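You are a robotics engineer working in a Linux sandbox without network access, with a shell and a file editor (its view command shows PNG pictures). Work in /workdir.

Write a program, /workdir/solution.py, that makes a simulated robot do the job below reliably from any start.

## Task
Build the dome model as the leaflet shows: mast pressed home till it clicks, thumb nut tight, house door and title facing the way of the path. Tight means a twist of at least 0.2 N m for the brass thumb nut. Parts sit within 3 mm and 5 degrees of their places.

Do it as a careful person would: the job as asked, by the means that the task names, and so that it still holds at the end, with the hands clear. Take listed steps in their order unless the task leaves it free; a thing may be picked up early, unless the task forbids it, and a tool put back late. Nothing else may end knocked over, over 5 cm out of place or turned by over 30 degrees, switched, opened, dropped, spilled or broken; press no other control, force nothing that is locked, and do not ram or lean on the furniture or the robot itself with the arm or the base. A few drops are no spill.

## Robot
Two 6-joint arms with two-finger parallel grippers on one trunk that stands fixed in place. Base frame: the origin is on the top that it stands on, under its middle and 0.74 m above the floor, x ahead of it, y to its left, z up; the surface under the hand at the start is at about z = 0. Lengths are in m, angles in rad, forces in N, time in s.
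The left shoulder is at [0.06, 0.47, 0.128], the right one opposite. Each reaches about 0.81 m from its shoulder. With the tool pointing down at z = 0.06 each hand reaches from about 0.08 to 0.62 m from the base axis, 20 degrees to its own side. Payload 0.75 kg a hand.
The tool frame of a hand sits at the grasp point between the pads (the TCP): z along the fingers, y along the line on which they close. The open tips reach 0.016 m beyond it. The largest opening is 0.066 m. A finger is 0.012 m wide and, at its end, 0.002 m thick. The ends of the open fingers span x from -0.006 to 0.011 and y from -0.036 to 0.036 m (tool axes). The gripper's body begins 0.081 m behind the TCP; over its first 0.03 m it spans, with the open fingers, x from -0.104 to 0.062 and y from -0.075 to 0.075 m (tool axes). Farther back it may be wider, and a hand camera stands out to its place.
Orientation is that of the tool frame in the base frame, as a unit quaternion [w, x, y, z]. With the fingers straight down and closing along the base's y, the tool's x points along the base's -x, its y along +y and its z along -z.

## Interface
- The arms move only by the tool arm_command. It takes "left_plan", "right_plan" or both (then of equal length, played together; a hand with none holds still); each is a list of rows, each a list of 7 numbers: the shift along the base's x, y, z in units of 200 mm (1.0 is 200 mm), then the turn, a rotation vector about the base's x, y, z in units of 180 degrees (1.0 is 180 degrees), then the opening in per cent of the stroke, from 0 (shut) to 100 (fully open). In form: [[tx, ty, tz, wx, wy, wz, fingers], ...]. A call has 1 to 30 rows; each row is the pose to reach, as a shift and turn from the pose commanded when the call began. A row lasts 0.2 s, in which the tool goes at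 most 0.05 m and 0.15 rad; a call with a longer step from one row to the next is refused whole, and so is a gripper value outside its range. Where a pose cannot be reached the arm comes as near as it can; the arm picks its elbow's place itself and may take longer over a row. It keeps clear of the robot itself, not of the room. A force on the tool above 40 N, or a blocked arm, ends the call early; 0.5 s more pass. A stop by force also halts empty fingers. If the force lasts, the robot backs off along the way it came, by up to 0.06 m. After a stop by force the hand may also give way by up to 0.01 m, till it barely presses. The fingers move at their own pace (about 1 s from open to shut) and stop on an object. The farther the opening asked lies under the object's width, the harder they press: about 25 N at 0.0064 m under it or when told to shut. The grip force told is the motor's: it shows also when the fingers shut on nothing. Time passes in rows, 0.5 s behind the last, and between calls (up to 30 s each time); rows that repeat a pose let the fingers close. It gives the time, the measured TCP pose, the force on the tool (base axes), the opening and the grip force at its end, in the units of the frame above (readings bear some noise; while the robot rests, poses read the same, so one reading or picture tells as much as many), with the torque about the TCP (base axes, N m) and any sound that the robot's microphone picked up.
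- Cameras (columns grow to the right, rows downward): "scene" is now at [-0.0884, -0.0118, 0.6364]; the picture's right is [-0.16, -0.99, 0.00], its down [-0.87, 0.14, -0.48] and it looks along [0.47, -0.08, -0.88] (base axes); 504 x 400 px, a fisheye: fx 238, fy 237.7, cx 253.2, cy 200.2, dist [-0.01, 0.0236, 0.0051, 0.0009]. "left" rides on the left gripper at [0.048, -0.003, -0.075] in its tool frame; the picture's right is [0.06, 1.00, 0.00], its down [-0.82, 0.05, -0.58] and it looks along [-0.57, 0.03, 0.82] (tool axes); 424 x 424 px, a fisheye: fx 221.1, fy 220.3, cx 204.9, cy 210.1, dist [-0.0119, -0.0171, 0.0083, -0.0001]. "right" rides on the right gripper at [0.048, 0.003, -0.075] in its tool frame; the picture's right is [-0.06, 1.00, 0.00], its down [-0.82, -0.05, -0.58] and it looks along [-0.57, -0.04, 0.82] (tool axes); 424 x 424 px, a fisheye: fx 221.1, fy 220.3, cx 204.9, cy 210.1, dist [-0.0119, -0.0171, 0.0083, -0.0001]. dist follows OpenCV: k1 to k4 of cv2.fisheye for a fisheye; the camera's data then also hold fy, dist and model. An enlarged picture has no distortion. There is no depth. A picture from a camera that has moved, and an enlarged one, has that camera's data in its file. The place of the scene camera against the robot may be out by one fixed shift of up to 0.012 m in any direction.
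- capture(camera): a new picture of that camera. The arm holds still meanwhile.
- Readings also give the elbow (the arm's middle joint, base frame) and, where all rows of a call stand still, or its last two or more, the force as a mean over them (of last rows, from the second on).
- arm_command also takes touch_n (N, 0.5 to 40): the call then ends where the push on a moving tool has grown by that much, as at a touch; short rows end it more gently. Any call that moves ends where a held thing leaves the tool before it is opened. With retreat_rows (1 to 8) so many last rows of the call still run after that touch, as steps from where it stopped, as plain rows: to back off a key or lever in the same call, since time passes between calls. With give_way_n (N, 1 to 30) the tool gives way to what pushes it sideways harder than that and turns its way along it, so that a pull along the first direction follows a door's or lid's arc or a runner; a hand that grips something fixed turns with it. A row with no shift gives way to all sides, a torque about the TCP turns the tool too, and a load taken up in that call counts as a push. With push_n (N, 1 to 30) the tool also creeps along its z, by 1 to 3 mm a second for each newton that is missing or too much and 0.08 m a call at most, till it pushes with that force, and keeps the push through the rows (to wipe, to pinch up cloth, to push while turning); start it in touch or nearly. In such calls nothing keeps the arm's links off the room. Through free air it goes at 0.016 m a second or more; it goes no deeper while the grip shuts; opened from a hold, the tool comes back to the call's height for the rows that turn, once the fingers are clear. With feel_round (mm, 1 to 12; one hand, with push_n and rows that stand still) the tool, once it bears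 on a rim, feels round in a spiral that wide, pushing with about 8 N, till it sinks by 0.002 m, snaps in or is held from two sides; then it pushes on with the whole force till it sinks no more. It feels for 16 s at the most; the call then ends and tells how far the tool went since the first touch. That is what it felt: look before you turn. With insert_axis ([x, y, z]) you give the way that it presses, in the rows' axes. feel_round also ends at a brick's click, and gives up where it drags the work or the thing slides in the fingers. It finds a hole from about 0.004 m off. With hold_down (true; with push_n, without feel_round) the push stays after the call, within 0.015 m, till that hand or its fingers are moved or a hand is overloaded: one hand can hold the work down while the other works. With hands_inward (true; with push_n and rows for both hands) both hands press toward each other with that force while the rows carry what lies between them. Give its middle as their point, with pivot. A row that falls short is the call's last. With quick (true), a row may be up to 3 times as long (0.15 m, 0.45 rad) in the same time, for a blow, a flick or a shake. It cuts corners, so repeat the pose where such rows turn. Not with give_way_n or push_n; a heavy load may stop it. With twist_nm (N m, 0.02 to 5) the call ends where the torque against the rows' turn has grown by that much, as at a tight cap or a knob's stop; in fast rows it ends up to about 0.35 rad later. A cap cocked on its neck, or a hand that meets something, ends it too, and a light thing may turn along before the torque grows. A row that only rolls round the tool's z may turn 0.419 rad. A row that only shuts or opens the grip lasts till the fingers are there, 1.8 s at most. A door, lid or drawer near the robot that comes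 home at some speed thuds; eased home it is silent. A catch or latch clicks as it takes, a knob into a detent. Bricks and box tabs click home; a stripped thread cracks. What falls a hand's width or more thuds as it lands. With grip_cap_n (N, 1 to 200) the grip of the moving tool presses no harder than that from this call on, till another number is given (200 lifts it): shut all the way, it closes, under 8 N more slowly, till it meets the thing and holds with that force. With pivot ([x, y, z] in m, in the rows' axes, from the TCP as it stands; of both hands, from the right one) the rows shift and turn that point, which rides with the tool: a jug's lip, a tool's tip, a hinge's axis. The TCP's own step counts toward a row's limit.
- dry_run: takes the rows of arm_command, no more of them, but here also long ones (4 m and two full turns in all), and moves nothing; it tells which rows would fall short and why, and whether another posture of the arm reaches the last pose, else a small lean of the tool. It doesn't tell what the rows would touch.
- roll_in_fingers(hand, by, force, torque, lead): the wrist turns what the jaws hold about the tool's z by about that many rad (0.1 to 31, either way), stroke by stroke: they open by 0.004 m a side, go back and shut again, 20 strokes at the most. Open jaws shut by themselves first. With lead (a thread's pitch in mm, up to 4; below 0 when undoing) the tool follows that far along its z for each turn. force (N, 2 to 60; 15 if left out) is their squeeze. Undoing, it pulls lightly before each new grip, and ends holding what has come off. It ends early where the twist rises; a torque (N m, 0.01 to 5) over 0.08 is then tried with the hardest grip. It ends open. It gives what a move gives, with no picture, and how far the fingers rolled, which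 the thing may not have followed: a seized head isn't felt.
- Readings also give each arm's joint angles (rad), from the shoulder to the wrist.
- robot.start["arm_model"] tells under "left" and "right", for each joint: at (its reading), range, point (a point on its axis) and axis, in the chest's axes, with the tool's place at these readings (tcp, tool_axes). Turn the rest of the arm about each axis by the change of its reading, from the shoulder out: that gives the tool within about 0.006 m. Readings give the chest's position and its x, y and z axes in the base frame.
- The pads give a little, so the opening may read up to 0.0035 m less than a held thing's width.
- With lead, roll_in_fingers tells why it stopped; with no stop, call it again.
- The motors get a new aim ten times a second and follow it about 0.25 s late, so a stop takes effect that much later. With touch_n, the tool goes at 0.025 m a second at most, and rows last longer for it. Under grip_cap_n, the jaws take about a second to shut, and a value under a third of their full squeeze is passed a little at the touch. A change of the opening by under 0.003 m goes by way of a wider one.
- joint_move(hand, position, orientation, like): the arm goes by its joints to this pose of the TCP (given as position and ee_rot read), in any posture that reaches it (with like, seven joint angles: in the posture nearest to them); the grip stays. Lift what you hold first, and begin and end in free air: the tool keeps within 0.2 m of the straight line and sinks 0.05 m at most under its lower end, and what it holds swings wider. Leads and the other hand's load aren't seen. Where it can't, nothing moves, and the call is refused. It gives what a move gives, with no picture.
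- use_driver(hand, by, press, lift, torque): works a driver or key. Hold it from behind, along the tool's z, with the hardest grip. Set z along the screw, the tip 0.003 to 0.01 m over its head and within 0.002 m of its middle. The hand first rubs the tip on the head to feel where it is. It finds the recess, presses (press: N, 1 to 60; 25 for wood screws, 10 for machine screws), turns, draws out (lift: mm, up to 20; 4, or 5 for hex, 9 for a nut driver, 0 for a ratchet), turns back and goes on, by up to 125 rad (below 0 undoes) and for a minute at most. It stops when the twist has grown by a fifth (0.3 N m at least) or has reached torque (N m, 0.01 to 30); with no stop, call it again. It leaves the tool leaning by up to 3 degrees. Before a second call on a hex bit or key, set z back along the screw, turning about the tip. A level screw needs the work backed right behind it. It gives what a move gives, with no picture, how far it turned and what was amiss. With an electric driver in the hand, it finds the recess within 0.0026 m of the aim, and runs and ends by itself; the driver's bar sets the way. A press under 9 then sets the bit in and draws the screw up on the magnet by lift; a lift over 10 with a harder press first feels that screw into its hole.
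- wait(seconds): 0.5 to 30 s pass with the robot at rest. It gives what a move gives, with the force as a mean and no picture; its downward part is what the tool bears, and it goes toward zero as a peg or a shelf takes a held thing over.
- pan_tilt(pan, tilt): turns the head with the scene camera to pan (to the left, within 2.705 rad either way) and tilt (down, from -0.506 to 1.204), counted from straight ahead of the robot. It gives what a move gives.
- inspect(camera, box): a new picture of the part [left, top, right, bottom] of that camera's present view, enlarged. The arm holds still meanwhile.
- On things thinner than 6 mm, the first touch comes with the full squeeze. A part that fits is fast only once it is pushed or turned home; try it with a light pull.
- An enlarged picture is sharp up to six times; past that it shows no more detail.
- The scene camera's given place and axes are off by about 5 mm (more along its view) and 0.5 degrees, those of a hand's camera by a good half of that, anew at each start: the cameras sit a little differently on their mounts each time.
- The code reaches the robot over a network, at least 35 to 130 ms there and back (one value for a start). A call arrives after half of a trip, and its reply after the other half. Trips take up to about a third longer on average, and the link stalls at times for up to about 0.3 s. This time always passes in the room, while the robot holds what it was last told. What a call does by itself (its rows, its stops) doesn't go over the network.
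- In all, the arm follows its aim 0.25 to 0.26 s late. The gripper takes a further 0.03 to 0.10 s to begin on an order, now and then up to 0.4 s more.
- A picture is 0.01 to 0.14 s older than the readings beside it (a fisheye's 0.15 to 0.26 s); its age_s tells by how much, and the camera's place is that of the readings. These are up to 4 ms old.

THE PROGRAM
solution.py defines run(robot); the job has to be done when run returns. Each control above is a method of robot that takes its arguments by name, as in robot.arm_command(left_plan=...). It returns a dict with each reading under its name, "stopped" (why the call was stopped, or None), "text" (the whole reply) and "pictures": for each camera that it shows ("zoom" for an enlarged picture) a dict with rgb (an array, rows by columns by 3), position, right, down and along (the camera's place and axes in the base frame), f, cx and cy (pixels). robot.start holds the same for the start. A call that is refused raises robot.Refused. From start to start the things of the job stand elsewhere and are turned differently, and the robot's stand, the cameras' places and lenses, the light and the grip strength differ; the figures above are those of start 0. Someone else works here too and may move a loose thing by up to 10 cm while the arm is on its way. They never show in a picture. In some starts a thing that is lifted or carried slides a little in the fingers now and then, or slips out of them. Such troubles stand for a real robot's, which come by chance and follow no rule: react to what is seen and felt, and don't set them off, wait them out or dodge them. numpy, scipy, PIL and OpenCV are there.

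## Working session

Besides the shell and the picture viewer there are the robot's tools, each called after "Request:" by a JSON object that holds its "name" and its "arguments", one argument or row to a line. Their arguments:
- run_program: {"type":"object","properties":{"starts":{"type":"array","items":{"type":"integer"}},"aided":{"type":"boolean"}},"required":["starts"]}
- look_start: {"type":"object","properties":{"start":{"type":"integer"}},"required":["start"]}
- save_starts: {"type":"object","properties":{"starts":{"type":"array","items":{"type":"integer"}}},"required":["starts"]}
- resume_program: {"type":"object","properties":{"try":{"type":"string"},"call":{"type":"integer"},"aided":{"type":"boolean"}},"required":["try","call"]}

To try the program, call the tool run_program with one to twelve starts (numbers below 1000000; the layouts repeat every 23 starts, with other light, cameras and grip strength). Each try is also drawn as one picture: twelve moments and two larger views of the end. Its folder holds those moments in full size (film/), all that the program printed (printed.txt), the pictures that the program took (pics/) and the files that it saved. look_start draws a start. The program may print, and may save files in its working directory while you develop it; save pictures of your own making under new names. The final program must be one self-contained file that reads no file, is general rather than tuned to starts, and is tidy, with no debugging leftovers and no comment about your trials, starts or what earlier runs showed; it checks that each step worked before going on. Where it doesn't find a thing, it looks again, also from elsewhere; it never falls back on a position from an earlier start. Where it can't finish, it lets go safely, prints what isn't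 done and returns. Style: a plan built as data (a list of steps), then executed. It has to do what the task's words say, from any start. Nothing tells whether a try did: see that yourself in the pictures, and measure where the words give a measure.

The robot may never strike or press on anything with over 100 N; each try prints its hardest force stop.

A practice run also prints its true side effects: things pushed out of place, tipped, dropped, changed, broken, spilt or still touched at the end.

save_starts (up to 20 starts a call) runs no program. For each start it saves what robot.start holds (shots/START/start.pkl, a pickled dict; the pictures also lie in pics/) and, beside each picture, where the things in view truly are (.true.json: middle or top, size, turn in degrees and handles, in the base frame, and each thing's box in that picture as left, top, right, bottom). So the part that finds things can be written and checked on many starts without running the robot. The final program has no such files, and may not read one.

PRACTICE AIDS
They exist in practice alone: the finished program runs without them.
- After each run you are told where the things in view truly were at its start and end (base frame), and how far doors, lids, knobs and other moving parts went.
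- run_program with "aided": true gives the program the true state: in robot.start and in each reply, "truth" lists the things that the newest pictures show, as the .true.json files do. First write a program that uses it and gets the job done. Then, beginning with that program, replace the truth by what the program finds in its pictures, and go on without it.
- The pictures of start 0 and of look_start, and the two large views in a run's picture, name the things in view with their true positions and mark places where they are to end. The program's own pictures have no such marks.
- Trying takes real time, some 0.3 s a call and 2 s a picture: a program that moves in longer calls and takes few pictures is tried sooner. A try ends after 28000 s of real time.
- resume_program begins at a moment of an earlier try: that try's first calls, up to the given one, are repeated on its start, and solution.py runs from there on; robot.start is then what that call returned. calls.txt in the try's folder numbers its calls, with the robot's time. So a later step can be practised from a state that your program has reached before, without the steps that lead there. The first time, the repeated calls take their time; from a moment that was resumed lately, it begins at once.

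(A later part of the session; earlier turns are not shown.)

Request:
{"name": "run_program", "arguments": {
  "starts": [28,64,27,57,24,25,32,35,42,44,49,56],
  "aided": true
}}

```text
start 28: the program ran to its end; ended at 1823 s after 1680 calls; force stops 0; side effects: none; picture: runs/031_start28/film.png
truly, at the start (base frame, m): site board middle [0.321, 0.022, 0.018], turned -1.0 degrees; plywood rib middle [0.249, 0.252, 0.074], turned -85.0 degrees; plywood rib middle [0.283, 0.255, 0.074], turned -85.0 degrees; plywood rib middle [0.317, 0.258, 0.074], turned -85.0 degrees; plywood rib middle [0.351, 0.261, 0.074], turned -85.0 degrees; plywood rib middle [0.384, 0.264, 0.074], turned -85.0 degrees; plywood rib middle [0.418, 0.267, 0.074], turned -85.0 degrees; plywood rib middle [0.452, 0.271, 0.074], turned -85.0 degrees; plywood rib middle [0.486, 0.274, 0.074], turned -85.0 degrees; green model tree middle [0.552, 0.329, 0.038], turned -159.0 degrees; green model tree middle [0.155, 0.278, 0.038], turned -154.0 degrees; red model tree middle [0.411, 0.445, 0.038], turned 147.0 degrees; title plate middle [0.25, 0.385, 0.026], turned -90.0 degrees; model house middle [0.1, -0.138, 0.023], turned -67.0 degrees; crown hub middle [0.163, -0.307, 0.009], turned 18.0 degrees; clamp disc middle [0.273, -0.166, 0.004], turned 179.0 degrees
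truly, at the end (base frame, m): site board middle [0.3, 0.047, 0.018], turned -4.0 degrees; plywood rib middle [0.321, -0.012, 0.085], turned -71.0 degrees; plywood rib middle [0.357, 0.019, 0.085], turned -26.0 degrees; plywood rib middle [0.272, -0.009, 0.085], turned -116.0 degrees; plywood rib middle [0.36, 0.067, 0.085], turned 19.0 degrees; plywood rib middle [0.241, 0.027, 0.085], turned -161.0 degrees; plywood rib middle [0.328, 0.104, 0.085], turned 64.0 degrees; plywood rib middle [0.244, 0.075, 0.085], turned 154.0 degrees; plywood rib middle [0.28, 0.107, 0.085], turned 109.0 degrees; green model tree middle [0.182, 0.167, 0.058], turned 87.0 degrees; green model tree middle [0.433, 0.149, 0.058], turned -153.0 degrees; red model tree middle [0.167, -0.055, 0.058], turned 87.0 degrees; title plate middle [0.399, -0.079, 0.037], turned -4.0 degrees; model house middle [0.297, -0.002, 0.043], turned -4.0 degrees; crown hub middle [0.3, 0.047, 0.142], turned -94.0 degrees; clamp disc middle [0.3, 0.048, 0.155], turned -96.0 degrees
The dome model is built.

start 64: the program ran to its end; ended at 2179 s after 1998 calls; force stops 0; side effects: none; picture: runs/031_start64/film.png
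truly, at the start (base frame, m): site board middle [0.299, -0.001, 0.018], turned -90.0 degrees; plywood rib middle [0.208, 0.276, 0.074], turned -100.0 degrees; plywood rib middle [0.241, 0.27, 0.074], turned -100.0 degrees; plywood rib middle [0.275, 0.264, 0.074], turned -100.0 degrees; plywood rib middle [0.308, 0.258, 0.074], turned -100.0 degrees; plywood rib middle [0.342, 0.252, 0.074], turned -100.0 degrees; plywood rib middle [0.375, 0.245, 0.074], turned -100.0 degrees; plywood rib middle [0.408, 0.239, 0.074], turned -100.0 degrees; plywood rib middle [0.442, 0.233, 0.074], turned -100.0 degrees; green model tree middle [0.542, 0.302, 0.038], turned -74.0 degrees; green model tree middle [0.443, 0.457, 0.038], turned 92.0 degrees; red model tree middle [0.541, 0.437, 0.038], turned -4.0 degrees; title plate middle [0.241, 0.386, 0.026], turned -90.0 degrees; model house middle [0.211, -0.369, 0.023], turned -174.0 degrees; crown hub middle [0.491, -0.074, 0.009], turned 180.0 degrees; clamp disc middle [0.116, -0.229, 0.004], turned -140.0 degrees
truly, at the end (base frame, m): site board middle [0.283, -0.018, 0.018], turned -91.0 degrees; plywood rib middle [0.306, -0.077, 0.085], turned -69.0 degrees; plywood rib middle [0.341, -0.043, 0.085], turned -24.0 degrees; plywood rib middle [0.258, -0.076, 0.085], turned -114.0 degrees; plywood rib middle [0.342, 0.005, 0.085], turned 21.0 degrees; plywood rib middle [0.224, -0.041, 0.085], turned -159.0 degrees; plywood rib middle [0.309, 0.04, 0.085], turned 66.0 degrees; plywood rib middle [0.225, 0.007, 0.085], turned 156.0 degrees; plywood rib middle [0.26, 0.041, 0.085], turned 111.0 degrees; green model tree middle [0.397, 0.104, 0.058], turned -81.0 degrees; green model tree middle [0.391, -0.147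, 0.058], turned -42.0 degrees; red model tree middle [0.175, 0.11, 0.058], turned -82.0 degrees; title plate middle [0.16, -0.122, 0.037], turned -91.0 degrees; model house middle [0.234, -0.016, 0.043], turned -91.0 degrees; crown hub middle [0.283, -0.018, 0.142], turned -90.0 degrees; clamp disc middle [0.284, -0.018, 0.155], turned -133.0 degrees
The dome model is built.

start 27: the program ran to its end; ended at 1994 s after 3616 calls; force stops 0; side effects: none; picture: runs/031_start27/film.png
truly, at the start (base frame, m): site board middle [0.325, 0.059, 0.018], turned 9.0 degrees; plywood rib middle [0.178, 0.311, 0.074], turned -91.0 degrees; plywood rib middle [0.212, 0.31, 0.074], turned -91.0 degrees; plywood rib middle [0.246, 0.309, 0.074], turned -91.0 degrees; plywood rib middle [0.28, 0.309, 0.074], turned -91.0 degrees; plywood rib middle [0.314, 0.308, 0.074], turned -91.0 degrees; plywood rib middle [0.348, 0.307, 0.074], turned -91.0 degrees; plywood rib middle [0.382, 0.306, 0.074], turned -91.0 degrees; plywood rib middle [0.416, 0.306, 0.074], turned -91.0 degrees; green model tree middle [0.52, 0.447, 0.038], turned -168.0 degrees; green model tree middle [0.528, 0.286, 0.038], turned -110.0 degrees; red model tree middle [0.345, 0.548, 0.038], turned 68.0 degrees; title plate middle [0.212, 0.425, 0.026], turned -89.0 degrees; model house middle [0.184, -0.262, 0.023], turned 173.0 degrees; crown hub middle [0.216, -0.445, 0.009], turned -85.0 degrees; clamp disc middle [0.095, -0.153, 0.004], turned -61.0 degrees
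truly, at the end (base frame, m): site board middle [0.322, 0.062, 0.018], turned 8.0 degrees; plywood rib middle [0.354, 0.007, 0.085], turned -59.0 degrees; plywood rib middle [0.383, 0.046, 0.085], turned -14.0 degrees; plywood rib middle [0.306, 0.001, 0.085], turned -104.0 degrees; plywood rib middle [0.376, 0.094, 0.085], turned 31.0 degrees; plywood rib middle [0.268, 0.029, 0.085], turned -149.0 degrees; plywood rib middle [0.338, 0.123, 0.085], turned 76.0 degrees; plywood rib middle [0.261, 0.077, 0.085], turned 166.0 degrees; plywood rib middle [0.29, 0.116, 0.085], turned 121.0 degrees; green model tree middle [0.43, 0.189, 0.058], turned 178.0 degrees; green model tree middle [0.181, 0.152, 0.058], turned -141.0 degrees; red model tree middle [0.214, -0.067, 0.058], turned -22.0 degrees; title plate middle [0.446, -0.041, 0.037], turned 8.0 degrees; model house middle [0.329, 0.013, 0.043], turned 8.0 degrees; crown hub middle [0.322, 0.061, 0.142], turned -172.0 degrees; clamp disc middle [0.322, 0.061, 0.155], turned -136.0 degrees
The dome model is built.

start 57: the program ran to its end; ended at 1687 s after 1518 calls; force stops 0; side effects: none; picture: runs/031_start57/film.png
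truly, at the start (base frame, m): site board middle [0.32, -0.076, 0.018], turned 176.0 degrees; plywood rib middle [0.245, 0.163, 0.074], turned -80.0 degrees; plywood rib middle [0.278, 0.169, 0.074], turned -80.0 degrees; plywood rib middle [0.312, 0.175, 0.074], turned -80.0 degrees; plywood rib middle [0.345, 0.181, 0.074], turned -80.0 degrees; plywood rib middle [0.379, 0.187, 0.074], turned -80.0 degrees; plywood rib middle [0.412, 0.193, 0.074], turned -80.0 degrees; plywood rib middle [0.446, 0.198, 0.074], turned -80.0 degrees; plywood rib middle [0.479, 0.204, 0.074], turned -80.0 degrees; green model tree middle [0.209, 0.342, 0.038], turned 44.0 degrees; green model tree middle [0.301, 0.421, 0.038], turned 85.0 degrees; red model tree middle [0.531, 0.398, 0.038], turned 46.0 degrees; title plate middle [0.298, 0.317, 0.026], turned -89.0 degrees; model house middle [0.299, -0.344, 0.023], turned -92.0 degrees; crown hub middle [0.335, -0.533, 0.009], turned 45.0 degrees; clamp disc middle [0.258, -0.421, 0.004], turned -107.0 degrees
truly, at the end (base frame, m): site board middle [0.316, -0.08, 0.018], turned 175.0 degrees; plywood rib middle [0.335, -0.14, 0.085], turned -72.0 degrees; plywood rib middle [0.372, -0.109, 0.085], turned -27.0 degrees; plywood rib middle [0.287, -0.136, 0.085], turned -117.0 degrees; plywood rib middle [0.376, -0.061, 0.085], turned 18.0 degrees; plywood rib middle [0.256, -0.1, 0.085], turned -163.0 degrees; plywood rib middle [0.345, -0.025, 0.085], turned 63.0 degrees; plywood rib middle [0.26, -0.052, 0.085], turned 152.0 degrees; plywood rib middle [0.297, -0.02, 0.085], turned 108.0 degrees; green model tree middle [0.432, -0.202, 0.058], turned -95.0 degrees; green model tree middle [0.181, -0.181, 0.058], turned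 -14.0 degrees; red model tree middle [0.452, 0.019, 0.058], turned -15.0 degrees; title plate middle [0.218, 0.048, 0.037], turned 175.0 degrees; model house middle [0.32, -0.03, 0.043], turned 175.0 degrees; crown hub middle [0.316, -0.081, 0.142], turned 176.0 degrees; clamp disc middle [0.315, -0.08, 0.155], turned -61.0 degrees
The dome model is built.

start 24: the program ran to its end; ended at 1864 s after 1786 calls; force stops 0; side effects: none; picture: runs/031_start24/film.png
truly, at the start (base frame, m): site board middle [0.235, -0.112, 0.018], turned -177.0 degrees; plywood rib middle [0.187, 0.218, 0.074], turned -81.0 degrees; plywood rib middle [0.221, 0.223, 0.074], turned -81.0 degrees; plywood rib middle [0.254, 0.229, 0.074], turned -81.0 degrees; plywood rib middle [0.288, 0.234, 0.074], turned -81.0 degrees; plywood rib middle [0.321, 0.24, 0.074], turned -81.0 degrees; plywood rib middle [0.355, 0.245, 0.074], turned -81.0 degrees; plywood rib middle [0.388, 0.251, 0.074], turned -81.0 degrees; plywood rib middle [0.422, 0.256, 0.074], turned -81.0 degrees; green model tree middle [0.507, 0.382, 0.038], turned -148.0 degrees; green model tree middle [0.394, 0.454, 0.038], turned -3.0 degrees; red model tree middle [0.486, 0.448, 0.038], turned 53.0 degrees; title plate middle [0.185, 0.382, 0.026], turned -94.0 degrees; model house middle [0.439, -0.19, 0.023], turned 98.0 degrees; crown hub middle [0.226, -0.356, 0.009], turned 162.0 degrees; clamp disc middle [0.225, -0.439, 0.004], turned 10.0 degrees
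truly, at the end (base frame, m): site board middle [0.235, -0.115, 0.018], turned -178.0 degrees; plywood rib middle [0.262, -0.172, 0.085], turned -65.0 degrees; plywood rib middle [0.213, -0.174, 0.085], turned -110.0 degrees; plywood rib middle [0.294, -0.136, 0.085], turned -20.0 degrees; plywood rib middle [0.178, -0.141, 0.085], turned -156.0 degrees; plywood rib middle [0.292, -0.088, 0.085], turned 24.0 degrees; plywood rib middle [0.176, -0.093, 0.085], turned 159.0 degrees; plywood rib middle [0.257, -0.056, 0.085], turned 69.0 degrees; plywood rib middle [0.208, -0.058, 0.085], turned 115.0 degrees; green model tree middle [0.365, -0.22, 0.058], turned 72.0 degrees; green model tree middle [0.113, -0.231, 0.058], turned -128.0 degrees; red model tree middle [0.357, 0.0, 0.058], turned -9.0 degrees; title plate middle [0.122, 0.001, 0.037], turned -178.0 degrees; model house middle [0.233, -0.064, 0.043], turned -178.0 degrees; crown hub middle [0.235, -0.115, 0.142], turned -177.0 degrees; clamp disc middle [0.234, -0.114, 0.155], turned 49.0 degrees
The dome model is built.

start 25: the program ran to its end; ended at 1672 s after 1488 calls; force stops 0; side effects: none; picture: runs/031_start25/film.png
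truly, at the start (base frame, m): site board middle [0.284, -0.035, 0.018], turned 176.0 degrees; plywood rib middle [0.201, 0.206, 0.074], turned -90.0 degrees; plywood rib middle [0.235, 0.206, 0.074], turned -90.0 degrees; plywood rib middle [0.269, 0.206, 0.074], turned -90.0 degrees; plywood rib middle [0.303, 0.206, 0.074], turned -90.0 degrees; plywood rib middle [0.337, 0.206, 0.074], turned -90.0 degrees; plywood rib middle [0.371, 0.206, 0.074], turned -90.0 degrees; plywood rib middle [0.405, 0.206, 0.074], turned -90.0 degrees; plywood rib middle [0.439, 0.206, 0.074], turned -90.0 degrees; green model tree middle [0.078, 0.077, 0.038], turned -6.0 degrees; green model tree middle [0.273, 0.435, 0.038], turned -101.0 degrees; red model tree middle [0.508, 0.199, 0.038], turned -9.0 degrees; title plate middle [0.197, 0.329, 0.026], turned -86.0 degrees; model house middle [0.124, -0.295, 0.023], turned -64.0 degrees; crown hub middle [0.198, -0.246, 0.009], turned -89.0 degrees; clamp disc middle [0.247, -0.539, 0.004], turned 143.0 degrees
truly, at the end (base frame, m): site board middle [0.283, -0.039, 0.018], turned 176.0 degrees; plywood rib middle [0.303, -0.099, 0.085], turned -71.0 degrees; plywood rib middle [0.339, -0.067, 0.085], turned -26.0 degrees; plywood rib middle [0.255, -0.096, 0.085], turned -117.0 degrees; plywood rib middle [0.342, -0.019, 0.085], turned 19.0 degrees; plywood rib middle [0.223, -0.06, 0.085], turned -162.0 degrees; plywood rib middle [0.311, 0.017, 0.085], turned 63.0 degrees; plywood rib middle [0.226, -0.011, 0.085], turned 153.0 degrees; plywood rib middle [0.263, 0.021, 0.085], turned 109.0 degrees; green model tree middle [0.401, -0.158, 0.058], turned 26.0 degrees; green model tree middle [0.149, -0.142, 0.058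], turned -175.0 degrees; red model tree middle [0.416, 0.063, 0.058], turned -54.0 degrees; title plate middle [0.183, 0.088, 0.037], turned 176.0 degrees; model house middle [0.286, 0.011, 0.043], turned 176.0 degrees; crown hub middle [0.283, -0.039, 0.142], turned -93.0 degrees; clamp disc middle [0.283, -0.039, 0.155], turned -94.0 degrees
The dome model is built.

start 32: the program ran to its end; ended at 1656 s after 1529 calls; force stops 0; side effects: none; picture: runs/031_start32/film.png
truly, at the start (base frame, m): site board middle [0.267, 0.01, 0.018], turned -178.0 degrees; plywood rib middle [0.24, 0.255, 0.074], turned -85.0 degrees; plywood rib middle [0.274, 0.258, 0.074], turned -85.0 degrees; plywood rib middle [0.308, 0.261, 0.074], turned -85.0 degrees; plywood rib middle [0.342, 0.264, 0.074], turned -85.0 degrees; plywood rib middle [0.376, 0.266, 0.074], turned -85.0 degrees; plywood rib middle [0.409, 0.269, 0.074], turned -85.0 degrees; plywood rib middle [0.443, 0.272, 0.074], turned -85.0 degrees; plywood rib middle [0.477, 0.275, 0.074], turned -85.0 degrees; green model tree middle [0.195, 0.404, 0.017], turned 67.0 degrees; green model tree middle [0.216, 0.491, 0.038], turned -57.0 degrees; red model tree middle [0.48, 0.456, 0.038], turned 101.0 degrees; title plate middle [0.25, 0.385, 0.026], turned -90.0 degrees; model house middle [0.124, -0.21, 0.023], turned 92.0 degrees; crown hub middle [0.215, -0.207, 0.009], turned 108.0 degrees; clamp disc middle [0.294, -0.255, 0.004], turned -174.0 degrees
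truly, at the end (base frame, m): site board middle [0.267, 0.009, 0.018], turned -178.0 degrees; plywood rib middle [0.293, -0.049, 0.086], turned -65.0 degrees; plywood rib middle [0.245, -0.05, 0.086], turned -110.0 degrees; plywood rib middle [0.327, -0.014, 0.086], turned -20.0 degrees; plywood rib middle [0.209, -0.017, 0.086], turned -156.0 degrees; plywood rib middle [0.326, 0.035, 0.086], turned 25.0 degrees; plywood rib middle [0.207, 0.031, 0.086], turned 159.0 degrees; plywood rib middle [0.29, 0.069, 0.086], turned 69.0 degrees; plywood rib middle [0.241, 0.067, 0.086], turned 114.0 degrees; green model tree middle [0.144, -0.106, 0.058], turned -128.0 degrees; green model tree middle [0.397, -0.097, 0.058], turned 31.0 degrees; red model tree middle [0.39, 0.124, 0.058], turned 72.0 degrees; title plate middle [0.156, 0.125, 0.037], turned -178.0 degrees; model house middle [0.266, 0.059, 0.043], turned -178.0 degrees; crown hub middle [0.267, 0.008, 0.143], turned -179.0 degrees; clamp disc middle [0.266, 0.008, 0.156], turned -56.0 degrees
The dome model is built.

start 35: the program ran to its end; ended at 1872 s after 1732 calls; force stops 0; side effects: none; picture: runs/031_start35/film.png
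truly, at the start (base frame, m): site board middle [0.313, -0.052, 0.018], turned -98.0 degrees; plywood rib middle [0.277, 0.225, 0.074], turned -94.0 degrees; plywood rib middle [0.311, 0.223, 0.074], turned -94.0 degrees; plywood rib middle [0.345, 0.22, 0.074], turned -94.0 degrees; plywood rib middle [0.379, 0.218, 0.074], turned -94.0 degrees; plywood rib middle [0.413, 0.216, 0.074], turned -94.0 degrees; plywood rib middle [0.447, 0.213, 0.074], turned -94.0 degrees; plywood rib middle [0.481, 0.211, 0.074], turned -94.0 degrees; plywood rib middle [0.515, 0.208, 0.074], turned -94.0 degrees; green model tree middle [0.178, 0.395, 0.038], turned -12.0 degrees; green model tree middle [0.469, 0.412, 0.038], turned 170.0 degrees; red model tree middle [0.401, 0.367, 0.047], turned -80.0 degrees; title plate middle [0.25, 0.335, 0.026], turned -90.0 degrees; model house middle [0.308, -0.284, 0.023], turned 101.0 degrees; crown hub middle [0.237, -0.283, 0.009], turned 93.0 degrees; clamp disc middle [0.175, -0.377, 0.004], turned -159.0 degrees
truly, at the end (base frame, m): site board middle [0.311, -0.055, 0.018], turned -98.0 degrees; plywood rib middle [0.327, -0.116, 0.085], turned -76.0 degrees; plywood rib middle [0.365, -0.087, 0.085], turned -31.0 degrees; plywood rib middle [0.279, -0.11, 0.085], turned -121.0 degrees; plywood rib middle [0.372, -0.04, 0.085], turned 14.0 degrees; plywood rib middle [0.25, -0.071, 0.085], turned -167.0 degrees; plywood rib middle [0.343, -0.001, 0.085], turned 59.0 degrees; plywood rib middle [0.257, -0.023, 0.085], turned 148.0 degrees; plywood rib middle [0.296, 0.006, 0.085], turned 104.0 degrees; green model tree middle [0.403, -0.195, 0.058], turned 71.0 degrees; green model tree middle [0.439, 0.053, 0.058],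 turned 112.0 degrees; red model tree middle [0.219, 0.085, 0.058], turned -128.0 degrees; title plate middle [0.177, -0.144, 0.037], turned -99.0 degrees; model house middle [0.262, -0.048, 0.043], turned -99.0 degrees; crown hub middle [0.311, -0.056, 0.142], turned 83.0 degrees; clamp disc middle [0.311, -0.056, 0.155], turned -17.0 degrees
The dome model is built.

start 42: the program ran to its end; ended at 1701 s after 1577 calls; force stops 0; side effects: none; picture: runs/031_start42/film.png
truly, at the start (base frame, m): site board middle [0.354, 0.045, 0.018], turned -180.0 degrees; plywood rib middle [0.254, 0.257, 0.074], turned -90.0 degrees; plywood rib middle [0.288, 0.257, 0.074], turned -90.0 degrees; plywood rib middle [0.322, 0.257, 0.074], turned -90.0 degrees; plywood rib middle [0.356, 0.257, 0.074], turned -90.0 degrees; plywood rib middle [0.39, 0.257, 0.074], turned -90.0 degrees; plywood rib middle [0.424, 0.256, 0.074], turned -90.0 degrees; plywood rib middle [0.458, 0.256, 0.074], turned -90.0 degrees; plywood rib middle [0.492, 0.256, 0.074], turned -90.0 degrees; green model tree middle [0.317, 0.501, 0.038], turned 111.0 degrees; green model tree middle [0.523, 0.464, 0.038], turned 156.0 degrees; red model tree middle [0.467, 0.359, 0.047], turned 143.0 degrees; title plate middle [0.274, 0.378, 0.026], turned -87.0 degrees; model house middle [0.273, -0.149, 0.023], turned 177.0 degrees; crown hub middle [0.161, -0.267, 0.009], turned -70.0 degrees; clamp disc middle [0.226, -0.41, 0.004], turned -149.0 degrees
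truly, at the end (base frame, m): site board middle [0.353, 0.046, 0.018], turned 180.0 degrees; plywood rib middle [0.377, -0.012, 0.085], turned -68.0 degrees; plywood rib middle [0.411, 0.021, 0.085], turned -23.0 degrees; plywood rib middle [0.328, -0.012, 0.085], turned -113.0 degrees; plywood rib middle [0.411, 0.07, 0.085], turned 22.0 degrees; plywood rib middle [0.295, 0.022, 0.085], turned -158.0 degrees; plywood rib middle [0.378, 0.104, 0.085], turned 67.0 degrees; plywood rib middle [0.295, 0.071, 0.085], turned 157.0 degrees; plywood rib middle [0.329, 0.104, 0.085], turned 112.0 degrees; green model tree middle [0.479, -0.065, 0.058], turned -10.0 degrees; green model tree middle [0.226, -0.064, 0.058], turned 109.0 degrees; red model tree middle [0.479, 0.156, 0.058], turned -170.0 degrees; title plate middle [0.246, 0.167, 0.037], turned 180.0 degrees; model house middle [0.353, 0.096, 0.043], turned 180.0 degrees; crown hub middle [0.353, 0.046, 0.142], turned 179.0 degrees; clamp disc middle [0.353, 0.047, 0.155], turned 98.0 degrees
The dome model is built.

start 44: the program ran to its end; ended at 1481 s after 1390 calls; force stops 0; side effects: none; picture: runs/031_start44/film.png
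truly, at the start (base frame, m): site board middle [0.216, -0.027, 0.018], turned -90.0 degrees; plywood rib middle [0.201, 0.206, 0.074], turned -90.0 degrees; plywood rib middle [0.235, 0.207, 0.074], turned -90.0 degrees; plywood rib middle [0.269, 0.207, 0.074], turned -90.0 degrees; plywood rib middle [0.303, 0.207, 0.074], turned -90.0 degrees; plywood rib middle [0.337, 0.207, 0.074], turned -90.0 degrees; plywood rib middle [0.371, 0.207, 0.074], turned -90.0 degrees; plywood rib middle [0.405, 0.207, 0.074], turned -90.0 degrees; plywood rib middle [0.439, 0.207, 0.074], turned -90.0 degrees; green model tree middle [0.234, 0.418, 0.038], turned 52.0 degrees; green model tree middle [0.075, 0.224, 0.038], turned 145.0 degrees; red model tree middle [0.496, 0.326, 0.038], turned 177.0 degrees; title plate middle [0.2, 0.335, 0.026], turned -90.0 degrees; model house middle [0.024, -0.182, 0.023], turned -23.0 degrees; crown hub middle [0.252, -0.473, 0.009], turned -1.0 degrees; clamp disc middle [0.042, -0.302, 0.004], turned -9.0 degrees
truly, at the end (base frame, m): site board middle [0.216, -0.031, 0.018], turned -91.0 degrees; plywood rib middle [0.239, -0.089, 0.085], turned -68.0 degrees; plywood rib middle [0.191, -0.089, 0.085], turned -113.0 degrees; plywood rib middle [0.273, -0.056, 0.085], turned -23.0 degrees; plywood rib middle [0.157, -0.054, 0.085], turned -159.0 degrees; plywood rib middle [0.274, -0.007, 0.085], turned 22.0 degrees; plywood rib middle [0.158, -0.006, 0.085], turned 157.0 degrees; plywood rib middle [0.24, 0.027, 0.085], turned 67.0 degrees; plywood rib middle [0.192, 0.028, 0.085], turned 112.0 degrees; green model tree middle [0.328, 0.094, 0.058], turned -1.0 degrees; green model tree middle [0.325, -0.157, 0.058], turned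 118.0 degrees; red model tree middle [0.106, 0.097, 0.058], turned 79.0 degrees; title plate middle [0.094, -0.137, 0.037], turned -90.0 degrees; model house middle [0.165, -0.03, 0.043], turned -91.0 degrees; crown hub middle [0.216, -0.031, 0.142], turned 89.0 degrees; clamp disc middle [0.216, -0.031, 0.155], turned 37.0 degrees
The dome model is built.

start 49: the program ran to its end; ended at 1621 s after 1451 calls; force stops 0; side effects: none; picture: runs/031_start49/film.png
truly, at the start (base frame, m): site board middle [0.234, 0.013, 0.018], turned -95.0 degrees; plywood rib middle [0.249, 0.257, 0.074], turned -91.0 degrees; plywood rib middle [0.283, 0.256, 0.074], turned -91.0 degrees; plywood rib middle [0.317, 0.255, 0.074], turned -91.0 degrees; plywood rib middle [0.351, 0.255, 0.074], turned -91.0 degrees; plywood rib middle [0.385, 0.254, 0.074], turned -91.0 degrees; plywood rib middle [0.419, 0.253, 0.074], turned -91.0 degrees; plywood rib middle [0.453, 0.252, 0.074], turned -91.0 degrees; plywood rib middle [0.487, 0.251, 0.074], turned -91.0 degrees; green model tree middle [0.414, 0.449, 0.038], turned -179.0 degrees; green model tree middle [0.547, 0.354, 0.038], turned -110.0 degrees; red model tree middle [0.36, 0.359, 0.047], turned 179.0 degrees; title plate middle [0.239, 0.372, 0.026], turned -89.0 degrees; model house middle [0.235, -0.401, 0.023], turned -166.0 degrees; crown hub middle [0.236, -0.491, 0.009], turned -17.0 degrees; clamp disc middle [0.082, -0.203, 0.004], turned 158.0 degrees
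truly, at the end (base frame, m): site board middle [0.233, 0.012, 0.018], turned -95.0 degrees; plywood rib middle [0.252, -0.048, 0.085], turned -73.0 degrees; plywood rib middle [0.289, -0.018, 0.085], turned -28.0 degrees; plywood rib middle [0.203, -0.044, 0.085], turned -118.0 degrees; plywood rib middle [0.293, 0.03, 0.085], turned 17.0 degrees; plywood rib middle [0.173, -0.007, 0.085], turned -163.0 degrees; plywood rib middle [0.262, 0.067, 0.085], turned 62.0 degrees; plywood rib middle [0.177, 0.041, 0.085], turned 152.0 degrees; plywood rib middle [0.215, 0.072, 0.085], turned 107.0 degrees; green model tree middle [0.331, -0.124, 0.058], turned 114.0 degrees; green model tree middle [0.355, 0.126, 0.058], turned -166.0 degrees; red model tree middle [0.134, 0.147, 0.058], turned -165.0 degrees; title plate middle [0.103, -0.084, 0.037], turned -95.0 degrees; model house middle [0.183, 0.017, 0.043], turned -95.0 degrees; crown hub middle [0.233, 0.012, 0.142], turned 174.0 degrees; clamp disc middle [0.232, 0.012, 0.155], turned 109.0 degrees
The dome model is built.

start 56: the program ran to its end; ended at 1290 s after 1070 calls; force stops 0; side effects: none; picture: runs/031_start56/film.png
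truly, at the start (base frame, m): site board middle [0.249, 0.025, 0.018], turned 169.0 degrees; plywood rib middle [0.262, 0.265, 0.074], turned -91.0 degrees; plywood rib middle [0.296, 0.264, 0.074], turned -91.0 degrees; plywood rib middle [0.33, 0.263, 0.074], turned -91.0 degrees; plywood rib middle [0.364, 0.263, 0.074], turned -91.0 degrees; plywood rib middle [0.398, 0.262, 0.074], turned -91.0 degrees; plywood rib middle [0.432, 0.261, 0.074], turned -91.0 degrees; plywood rib middle [0.466, 0.26, 0.074], turned -91.0 degrees; plywood rib middle [0.5, 0.26, 0.074], turned -91.0 degrees; green model tree middle [0.409, 0.469, 0.038], turned 92.0 degrees; green model tree middle [0.172, 0.383, 0.038], turned 93.0 degrees; red model tree middle [0.504, 0.368, 0.047], turned -64.0 degrees; title plate middle [0.287, 0.378, 0.026], turned -86.0 degrees; model house middle [0.08, -0.246, 0.023], turned -19.0 degrees; crown hub middle [0.23, -0.196, 0.009], turned 141.0 degrees; clamp disc middle [0.202, -0.365, 0.004], turned -24.0 degrees
truly, at the end (base frame, m): site board middle [0.249, 0.025, 0.018], turned 169.0 degrees; plywood rib middle [0.26, 0.266, 0.074], turned -91.0 degrees; plywood rib middle [0.262, -0.037, 0.085], turned -78.0 degrees; plywood rib middle [0.302, -0.009, 0.085], turned -33.0 degrees; plywood rib middle [0.215, -0.028, 0.085], turned -123.0 degrees; plywood rib middle [0.311, 0.038, 0.085], turned 12.0 degrees; plywood rib middle [0.187, 0.011, 0.085], turned -168.0 degrees; plywood rib middle [0.283, 0.078, 0.085], turned 57.0 degrees; plywood rib middle [0.196, 0.059, 0.085], turned 147.0 degrees; green model tree middle [0.409, 0.469, 0.038], turned 92.0 degrees; green model tree middle [0.172, 0.383, 0.038], turned 93.0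 degrees; red model tree middle [0.503, 0.368, 0.047], turned -64.0 degrees; title plate middle [0.287, 0.378, 0.026], turned -86.0 degrees; model house middle [0.258, 0.075, 0.043], turned 169.0 degrees; crown hub middle [0.249, 0.025, 0.142], turned 171.0 degrees; clamp disc middle [0.202, -0.365, 0.004], turned -24.0 degrees
Not done: rib 8, disc, nut, ring, red tree, green tree 1, green tree 2, title. The last trouble: the rib 8 is not where it was.
```

```bash
cd /workdir; for s in 28 64 27 57 24 25 32 35 42 44 49 56; do echo "== $s"; grep -E "TROUBLE|heard|^\[[0-9]+ [0-9]+s\] real" runs/031_start$s/trace.txt | cut -c1-170; done
```

```text
== 28
[39 94s] TROUBLE the house faces the other way
[151 200s]    >> arm_command heard: snap
[173 222s] TROUBLE the hub is turned otherwise
[823 916s] TROUBLE no grasp takes the nut to its place
[1488 1624s] TROUBLE the green tree 2 is not where it was
[1680 1821s] real 2524 cpu 192
== 64
[44 94s] TROUBLE the house faces the other way
[163 206s]    >> arm_command heard: snap
[188 229s] TROUBLE the hub is turned otherwise
[208 244s] TROUBLE the hub is turned otherwise
[798 892s] TROUBLE no grasp takes the nut to its place
[1998 2176s] real 2975 cpu 187
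== 27
[32 85s] TROUBLE the house faces the other way
[145 201s]    >> arm_command heard: snap
[1476 1526s] TROUBLE no grasp takes the title to its place
[3616 1992s] real 2874 cpu 312
== 57
[127 190s]    >> arm_command heard: snap
[1518 1684s] real 2304 cpu 149
== 24
[35 95s] TROUBLE the house is not where it was
[152 201s]    >> arm_command heard: snap
[1368 1473s] TROUBLE no clear way for the right arm
[1495 1602s] TROUBLE no clear way for the right arm
[1530 1641s] TROUBLE the right arm fell short
[1786 1862s] real 2544 cpu 184
== 25
[127 193s]    >> arm_command heard: snap
[1488 1669s] real 2208 cpu 149
== 32
[127 201s]    >> arm_command heard: snap
[149 224s] TROUBLE the hub is turned otherwise
[840 958s]    >> arm_command heard: pop
[1529 1655s] real 2165 cpu 151
== 35
[133 206s]    >> arm_command heard: snap
[1732 1869s] real 2433 cpu 161
== 42
[33 93s] TROUBLE the house faces the other way
[147 212s]    >> arm_command heard: snap
[268 333s] TROUBLE the hub does not go in
[1577 1699s] real 2309 cpu 159
== 44
[125 185s]    >> arm_command heard: snap
[1390 1478s] real 2063 cpu 144
== 49
[145 213s]    >> arm_command heard: snap
[835 959s]    >> arm_command heard: pop
[1451 1619s] real 2057 cpu 147
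== 56
[136 209s]    >> arm_command heard: snap
[619 746s] TROUBLE the rib 8 is not where it was
[651 786s] TROUBLE the rib 8 is not where it was
[683 824s] TROUBLE the rib 8 is not where it was
[715 863s] TROUBLE the rib 8 is not where it was
[746 900s] TROUBLE the rib 8 is not where it was
[778 938s] TROUBLE the rib 8 is not where it was
[810 975s] TROUBLE the rib 8 is not where it was
[842 1012s] TROUBLE the rib 8 is not where it was
[874 1050s] TROUBLE the rib 8 is not where it was
[906 1088s] TROUBLE the rib 8 is not where it was
[938 1126s] TROUBLE the rib 8 is not where it was
[970 1164s] TROUBLE the rib 8 is not where it was
[1002 1203s] TROUBLE the rib 8 is not where it was
[1034 1241s] TROUBLE the rib 8 is not where it was
[1066 1279s] TROUBLE the rib 8 is not where it was
[1070 1290s] real 1898 cpu 350
```

```bash
cd /workdir && python dev/tr.py 031:32 805 900 | sed -E 's/ L[0-9.]+T?//g; s/ C[0-9]+>[-0-9.\/]+//g' | cut -c1-220; echo; python dev/tr.py 031:49 825 880 | sed -E 's/ L[0-9.]+T?//g; s/ C[0-9]+>[-0-9.\/]+//g' | cut -c1-220
```

```text
== 031_start32
 N6.3(h0.8,26) W0.09:5 N5.6(h1.6,23) shut25.8 N5.4(h0.1,25) |840 heard: pop W0.08:7 N5.4(h0.5,29) shut25.8 F884(0.51) N5.8(h2.7,23) W0.07:7 N4.4(h1.3,21)

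== 031_start49
 shut26.2 N6.2(h0.8,27) |835 heard: pop W0.08:5 N6.2(h0.4,31) shut26.2 F880(0.55) N7.1(h2.9,24)
```

```bash
cd /workdir && awk -F'[][ ]' '$2>=600 && $2<=690' runs/031_start56/trace.txt | grep -v -E "^\[[0-9]+ [0-9]+s\]    (line|creep|leg)" | cut -c1-230; cat dev/lg.py; cat dev/cr.py
```

```text
[603 725s]   fit [601, 602, 603]  rib 7:0.80 board:0.93 rack:0.72 | left hand[ 0.2 0.  0.1 -0.  0.1 0. ] right hand[-0.1 0.1 0.1 -0.  0.  0. ] rib 7[ 1.7 -1.1 0.4 -0.7 -1.  0.1] board[-0. 0. -0. 0. 0. -0.]
[603 725s] lowered rib 7 -0.2 [-0.   0.9 -0.7  0.3]
[609 732s]   fit [607, 608, 609]  rib 7:0.93 board:0.92 rack:0.73 | left hand[-0.1 0.1 0.2 0. -0.1 0. ] right hand[-0.1 0.2 0.1 0.  0.  0. ] rib 7[-0.1 0.2 0.4 0.5 -0. -0.5] board[-0. -0. 0. 0. -0. -0.]
[609 732s] check rib 7 [-0.2  0.8 -0.2  0.8]
[612 737s] plan rib 8 0.09 [(0, 'l', 1, 0), (1, 'l', 1, 0)]
[619 746s]   fit [617, 618, 619] MISSED rib 8:0.14 rack:0.65 holder:0.91 | left hand[ 0.2 0.3 0.1 0.1 -0.1 -0. ] right hand[-0. -0.1 -0.2 -0.1 -0.1 -0.1] rib 8[ 0.1 0.1 -0.9 -0.4 -1. -0. ]
[619 746s]   fit [617, 618, 619] MISSED rib 8:0.21 rack:0.65 holder:0.91 | left hand[ 0.  0.2 0.1 0.1 -0.  0. ] right hand[ 0.1 -0. -0.2 -0.1 -0.1 -0.1] rib 8[-0.1 -1. -4.1 4.  0.6 0.5]
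[619 746s] TROUBLE the rib 8 is not where it was
[625 757s]   fit [625]  board:0.93 mast:0.76 rib 1:0.91 rib 2:0.87 rib 3:0.92 rib 4:0.84 rib 5:0.91 rib 6:0.90 rib 7:0.95 house:0.69 hub:0.88 | board[ 0. -0.3 -0. -0.  0.  0.1]
[626 757s]   fit [626]  rack:0.75 rib 8:0.09 | 
[627 757s]   fit [627]  holder:0.87 title:0.81 | 
[628 757s]   fit [628]  leaflet:0.92 | leaflet[-0.8 -0.3 0.3 0.1 -0.2 0.1]
[629 757s]   fit [629] MISSED rib 8:0.09 | rib 8[-0.  0.  0.1 0.3 -0.5 0.4]
[630 757s]   fit [630]  ring:0.95 | ring[-0.  0.  0.  0.  0. -0.1]
[631 757s]   fit [631]  nut:0.78 | nut[ 0.1 -0. -0.  0.1 0.1 0. ]
[632 757s]   fit [632]  red tree:0.74 | red tree[-0.3 0.1 0. -0.  0. -1.5]
[633 757s]   fit [633]  green tree 1:0.86 | green tree 1[ 0.2 0.4 -0.  0. -0.  0.3]
[634 757s]   fit [634]  green tree 2:0.74 | green tree 2[-0.  0.1 -0.  0.  0.  1.1]
[636 757s]   fit [636]  board:0.91 rack:0.74 holder:0.92 | left hand[-0.1 -0.5 0.1 0.  0. -0.1]
[637 757s]   fit [637]  board:0.93 rack:0.68 holder:0.84 | right hand[-0.1 0.1 0.1 -0.1 -0.1 -0. ]
[639 757s] fallen rib 8 [ 612.   316.9   33.9] [ 0.7 -0.   0.7] 0.25/0.68 50
[639 757s] fallen rib 8 [ 593.3  309.4   49.6] [ 0.4 -0.7  0.6] 0.22/0.67 52
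[639 757s] fallen rib 8 [ 657.2  318.4   43.4] [-0.6 -0.6 -0.5] 0.29/0.63 54
[639 757s] fallen rib 8 [ 584.6  304.9   47.3] [ 0.8 -0.4  0.5] 0.25/0.62 53
[639 757s] fallen rib 8 [ 632.4  334.3   31.7] [-0.4 -0.9 -0. ] 0.14/0.62 25
[639 757s] fallen rib 8 [ 595.1  306.4   34.2] [ 0.7 -0.6  0.3] 0.30/0.61 59
[639 757s] fallen rib 8 [ 657.7  324.5   33.1] [-0.3  1.  -0.1] 0.25/0.61 41
[639 757s] fallen rib 8 [ 646.8  329.2   26.3] [ 0.9  0.2  0.4] 0.21/0.60 43
[639 757s] fallen rib 8 [ 537.1  271.1   73.8] [ 0.1  0.1  1. ] 0.27/0.00 105
[640 757s] find rib 8 [ 469.3 -535.1    3. ] 105 [ 0.  1. -0.] 0.36/0.49
[641 757s] find rib 8 [ 683.6 -413.1    2.9] 174 [-0. -1.  0.] 0.40/0.47
[642 757s] find rib 8 [ -17.6 -374.4    3.1] -37 [-0.  1. -0.] 0.41/0.17
[643 757s] find rib 8 [-55.2 402.5   3. ] 97 [-0.  1. -0.] 0.40/0.14
[644 757s] find disc [ 203.6 -358.2    4.1] 12 [ 0. -0.  1.] 0.90/0.64
[644 757s] plan rib 8 0.1 [(0, 'l', 1, 0), (1, 'l', 1, 0)]
[651 786s]   fit [649, 650, 651] MISSED rib 8:0.15 rack:0.66 holder:0.90 | left hand[ 0.4 -0.1 0.1 -0.  0.1 0. ] right hand[ 0. -0.1 -0.2 0.  0.1 -0. ] rib 8[ 0.1 0.  0.7 0.5 1.5 0.8]
[651 786s]   fit [649, 650, 651] MISSED rib 8:0.23 rack:0.65 holder:0.91 | left hand[ 0.6 0.3 0.2 -0.  0.1 0.1] right hand[ 0.1 0. -0.2 0.  0.1 -0. ] rib 8[ 0.5 -1. -4.9 3.2 1.3 1.5]
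[651 786s] TROUBLE the rib 8 is not where it was
[657 796s]   fit [657]  board:0.92 mast:0.78 rib 1:0.91 rib 2:0.87 rib 3:0.92 rib 4:0.84 rib 5:0.90 rib 6:0.90 rib 7:0.95 house:0.69 hub:0.88 | board[-0. -0. -0. -0. 0. 0.]
[658 796s]   fit [658]  rack:0.75 rib 8:0.11 | 
[659 796s]   fit [659]  holder:0.87 title:0.81 | 
[660 796s]   fit [660]  leaflet:0.91 | leaflet[ 0.1 0.  0.1 0. -0.1 0.1]
[661 796s]   fit [661] MISSED rib 8:0.12 | rib 8[ 0.1 0.1 0.3 -0.6 0.5 0.2]
[662 796s]   fit [662]  ring:0.95 | ring[-0.  0.  0.  0.  0. -0.2]
[663 796s]   fit [663]  disc:0.91 | disc[-0.1 -0.1 0.1 -0.1 -0.1 0.2]
[664 796s]   fit [664]  nut:0.78 | nut[-0. -0. -0.  0.1 0.1 0.2]
[665 796s]   fit [665]  red tree:0.74 | red tree[-0.1 -0.1 0. -0.  0. -0.5]
[666 796s]   fit [666]  green tree 1:0.85 | green tree 1[ 0.  0.1 -0.  0. -0.  0.1]
[667 796s]   fit [667]  green tree 2:0.74 | green tree 2[ 0.  0. -0. -0. -0.  0.1]
[669 796s]   fit [669]  board:0.90 rack:0.79 holder:0.92 | left hand[-0.4 -0.5 -0.1 -0.1 0. -0.1]
[670 796s]   fit [670]  board:0.92 rack:0.69 holder:0.84 | right hand[-0.1 -0.  0.1 -0.1 -0. -0. ]
[672 796s] fallen rib 8 [ 589.4  308.7   46.4] [ 0.6 -0.6  0.5] 0.20/0.68 38
[672 796s] fallen rib 8 [ 619.8  329.6   28.9] [ 0.6 -0.8  0.1] 0.22/0.66 34
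[672 796s] fallen rib 8 [ 595.4  304.6   45.7] [ 0.8 -0.2  0.6] 0.24/0.65 46
[672 796s] fallen rib 8 [ 634.   330.    22.6] [ 0.7 -0.   0.7] 0.19/0.64 37
[672 796s] fallen rib 8 [ 622.8  306.5   32. ] [ 0.9  0.1  0.5] 0.26/0.63 45
[672 796s] fallen rib 8 [ 604.8  303.9   55.8] [ 0.2 -0.   1. ] 0.22/0.62 55
[672 796s] fallen rib 8 [ 590.7  314.7   55.3] [ 0.4  0.1  0.9] 0.25/0.62 65
[672 796s] fallen rib 8 [ 656.   315.9   46.6] [-1.  -0.3 -0.1] 0.24/0.61 41
[672 796s] fallen rib 8 [ 534.3  270.5   76.3] [ 0.1  0.1  1. ] 0.31/0.00 129
[673 796s] find rib 8 [ 469.7 -535.5    3. ] 28 [-0. -1.  0.] 0.37/0.46
[674 796s] find rib 8 [ 666.4 -402.8    2.5] -104 [ 0.  1. -0.] 0.36/0.46
[675 796s] find rib 8 [-79.4 401.5   3. ] 96 [-0.  1. -0.] 0.39/0.14
[676 796s] find rib 8 [ -78.3 -388.8    3. ] -34 [-0.  1. -0.] 0.46/0.16
[676 796s] plan rib 8 0.34 [(0, 'l', 35, 0), (1, 'l', 35, 0)]
[683 824s]   fit [681, 682, 683] MISSED rib 8:0.15 rack:0.66 holder:0.92 | left hand[-0.1 -0.4 0.7 0.  0.  0.1] right hand[ 0.1 -0. -0.2 0.1 0.1 -0. ] rib 8[ 0.1 0.1 0.9 0.  1.8 2.3]
[683 824s]   fit [681, 682, 683] MISSED rib 8:0.23 rack:0.67 holder:0.92 | left hand[-0. -0.1 0.5 0.1 0.  0.1] right hand[ 0. -0.1 -0.3 0.1 0.1 -0. ] rib 8[ 0.6 -0.3 -1.9 2.2 3.7 10.1]
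[683 824s] TROUBLE the rib 8 is not where it was
[689 834s]   fit [689]  board:0.93 mast:0.78 rib 1:0.91 rib 2:0.88 rib 3:0.92 rib 4:0.84 rib 5:0.91 rib 6:0.90 rib 7:0.95 house:0.69 hub:0.88 | board[-0. -0. -0. -0. 0. 0.]
[690 834s]   fit [690]  rack:0.76 rib 8:0.09 | 
"""lg.py RUN:START from to side: joint log"""
import pickle,sys,glob,numpy as np
np.set_printoptions(precision=2,suppress=True,linewidth=200)
r,s=sys.argv[1].split(':'); d=glob.glob(f'/workdir/runs/{int(r):03d}_start{s}')[0]; log=pickle.load(open(d+'/log.pkl','rb'))[0]; side=sys.argv[4]
for n,name,k,rep in log:
    if int(sys.argv[2])<=n<=int(sys.argv[3]) and 'left_position' in rep:
        p=k.get(side+'_plan'); print(n,name[:5],len(p) if p else '',np.array(p[-1])*[200,200,200,180,180,180,1] if p else '',np.array(rep[side+'_joint angles'])[[0,1,3,4,5,6]],np.array(rep[side+'_position'])*1000,rep[side+'_wrist_force'],rep[side+'_finger_gap'])
"""cr.py RUN:START SIZE n:x0,y0,x1,y1 (fractions %) ...; on = with overlay"""
from sh import *
d=rundir(sys.argv[1]); size=int(sys.argv[2]); ims=[]
for a in sys.argv[3:]:
    n,_,box=a.partition(':'); ov=n[0]=='o'; n=int(n.lstrip('o')); im=pic(d,n)['rgb']; h,w=im.shape[:2]
    x0,y0,x1,y1=[float(x)/100 for x in box.split(',')] if box else (0,0,1,1)
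    x0,x1,y0,y1=int(x0*w),int(x1*w),int(y0*h),int(y1*h)
    im=im[y0:y1,x0:x1]; im=(255*(im/255.)**0.7).astype(np.uint8)
    im=cv2.resize(im,(size,size),interpolation=cv2.INTER_CUBIC)
    if ov:
        f=[f for f in logof(d)[1] if n in f['ns']][-1]; b,vs=restore(d,f); v=vs[f['ns'].index(n)]
        o=Outline(v,[b.things[w] for w in f['wanted']],[x for x in b.rig.scene() if not(x.shape is PALM and norm(x.at-v.eye.at)<.1)])
        if len(o.owner):
            _,px,ac=o.place(); off,mer=o.search(px,ac,4); hit=(mer*np.exp(-.5*(off/1.2)**2)).max(1)>.06
            for p,k in zip(px,hit): cv2.circle(im,tuple(int(x*8) for x in (p+.5-(x0,y0))*size/(x1-x0,y1-y0)-.5),10,(0,255,255) if k else (255,0,255),-1,cv2.LINE_AA,3)
    ims.append(im)
mont(ims,'/workdir/v/a.png',max(1,min(1600//size,4)),size)
```

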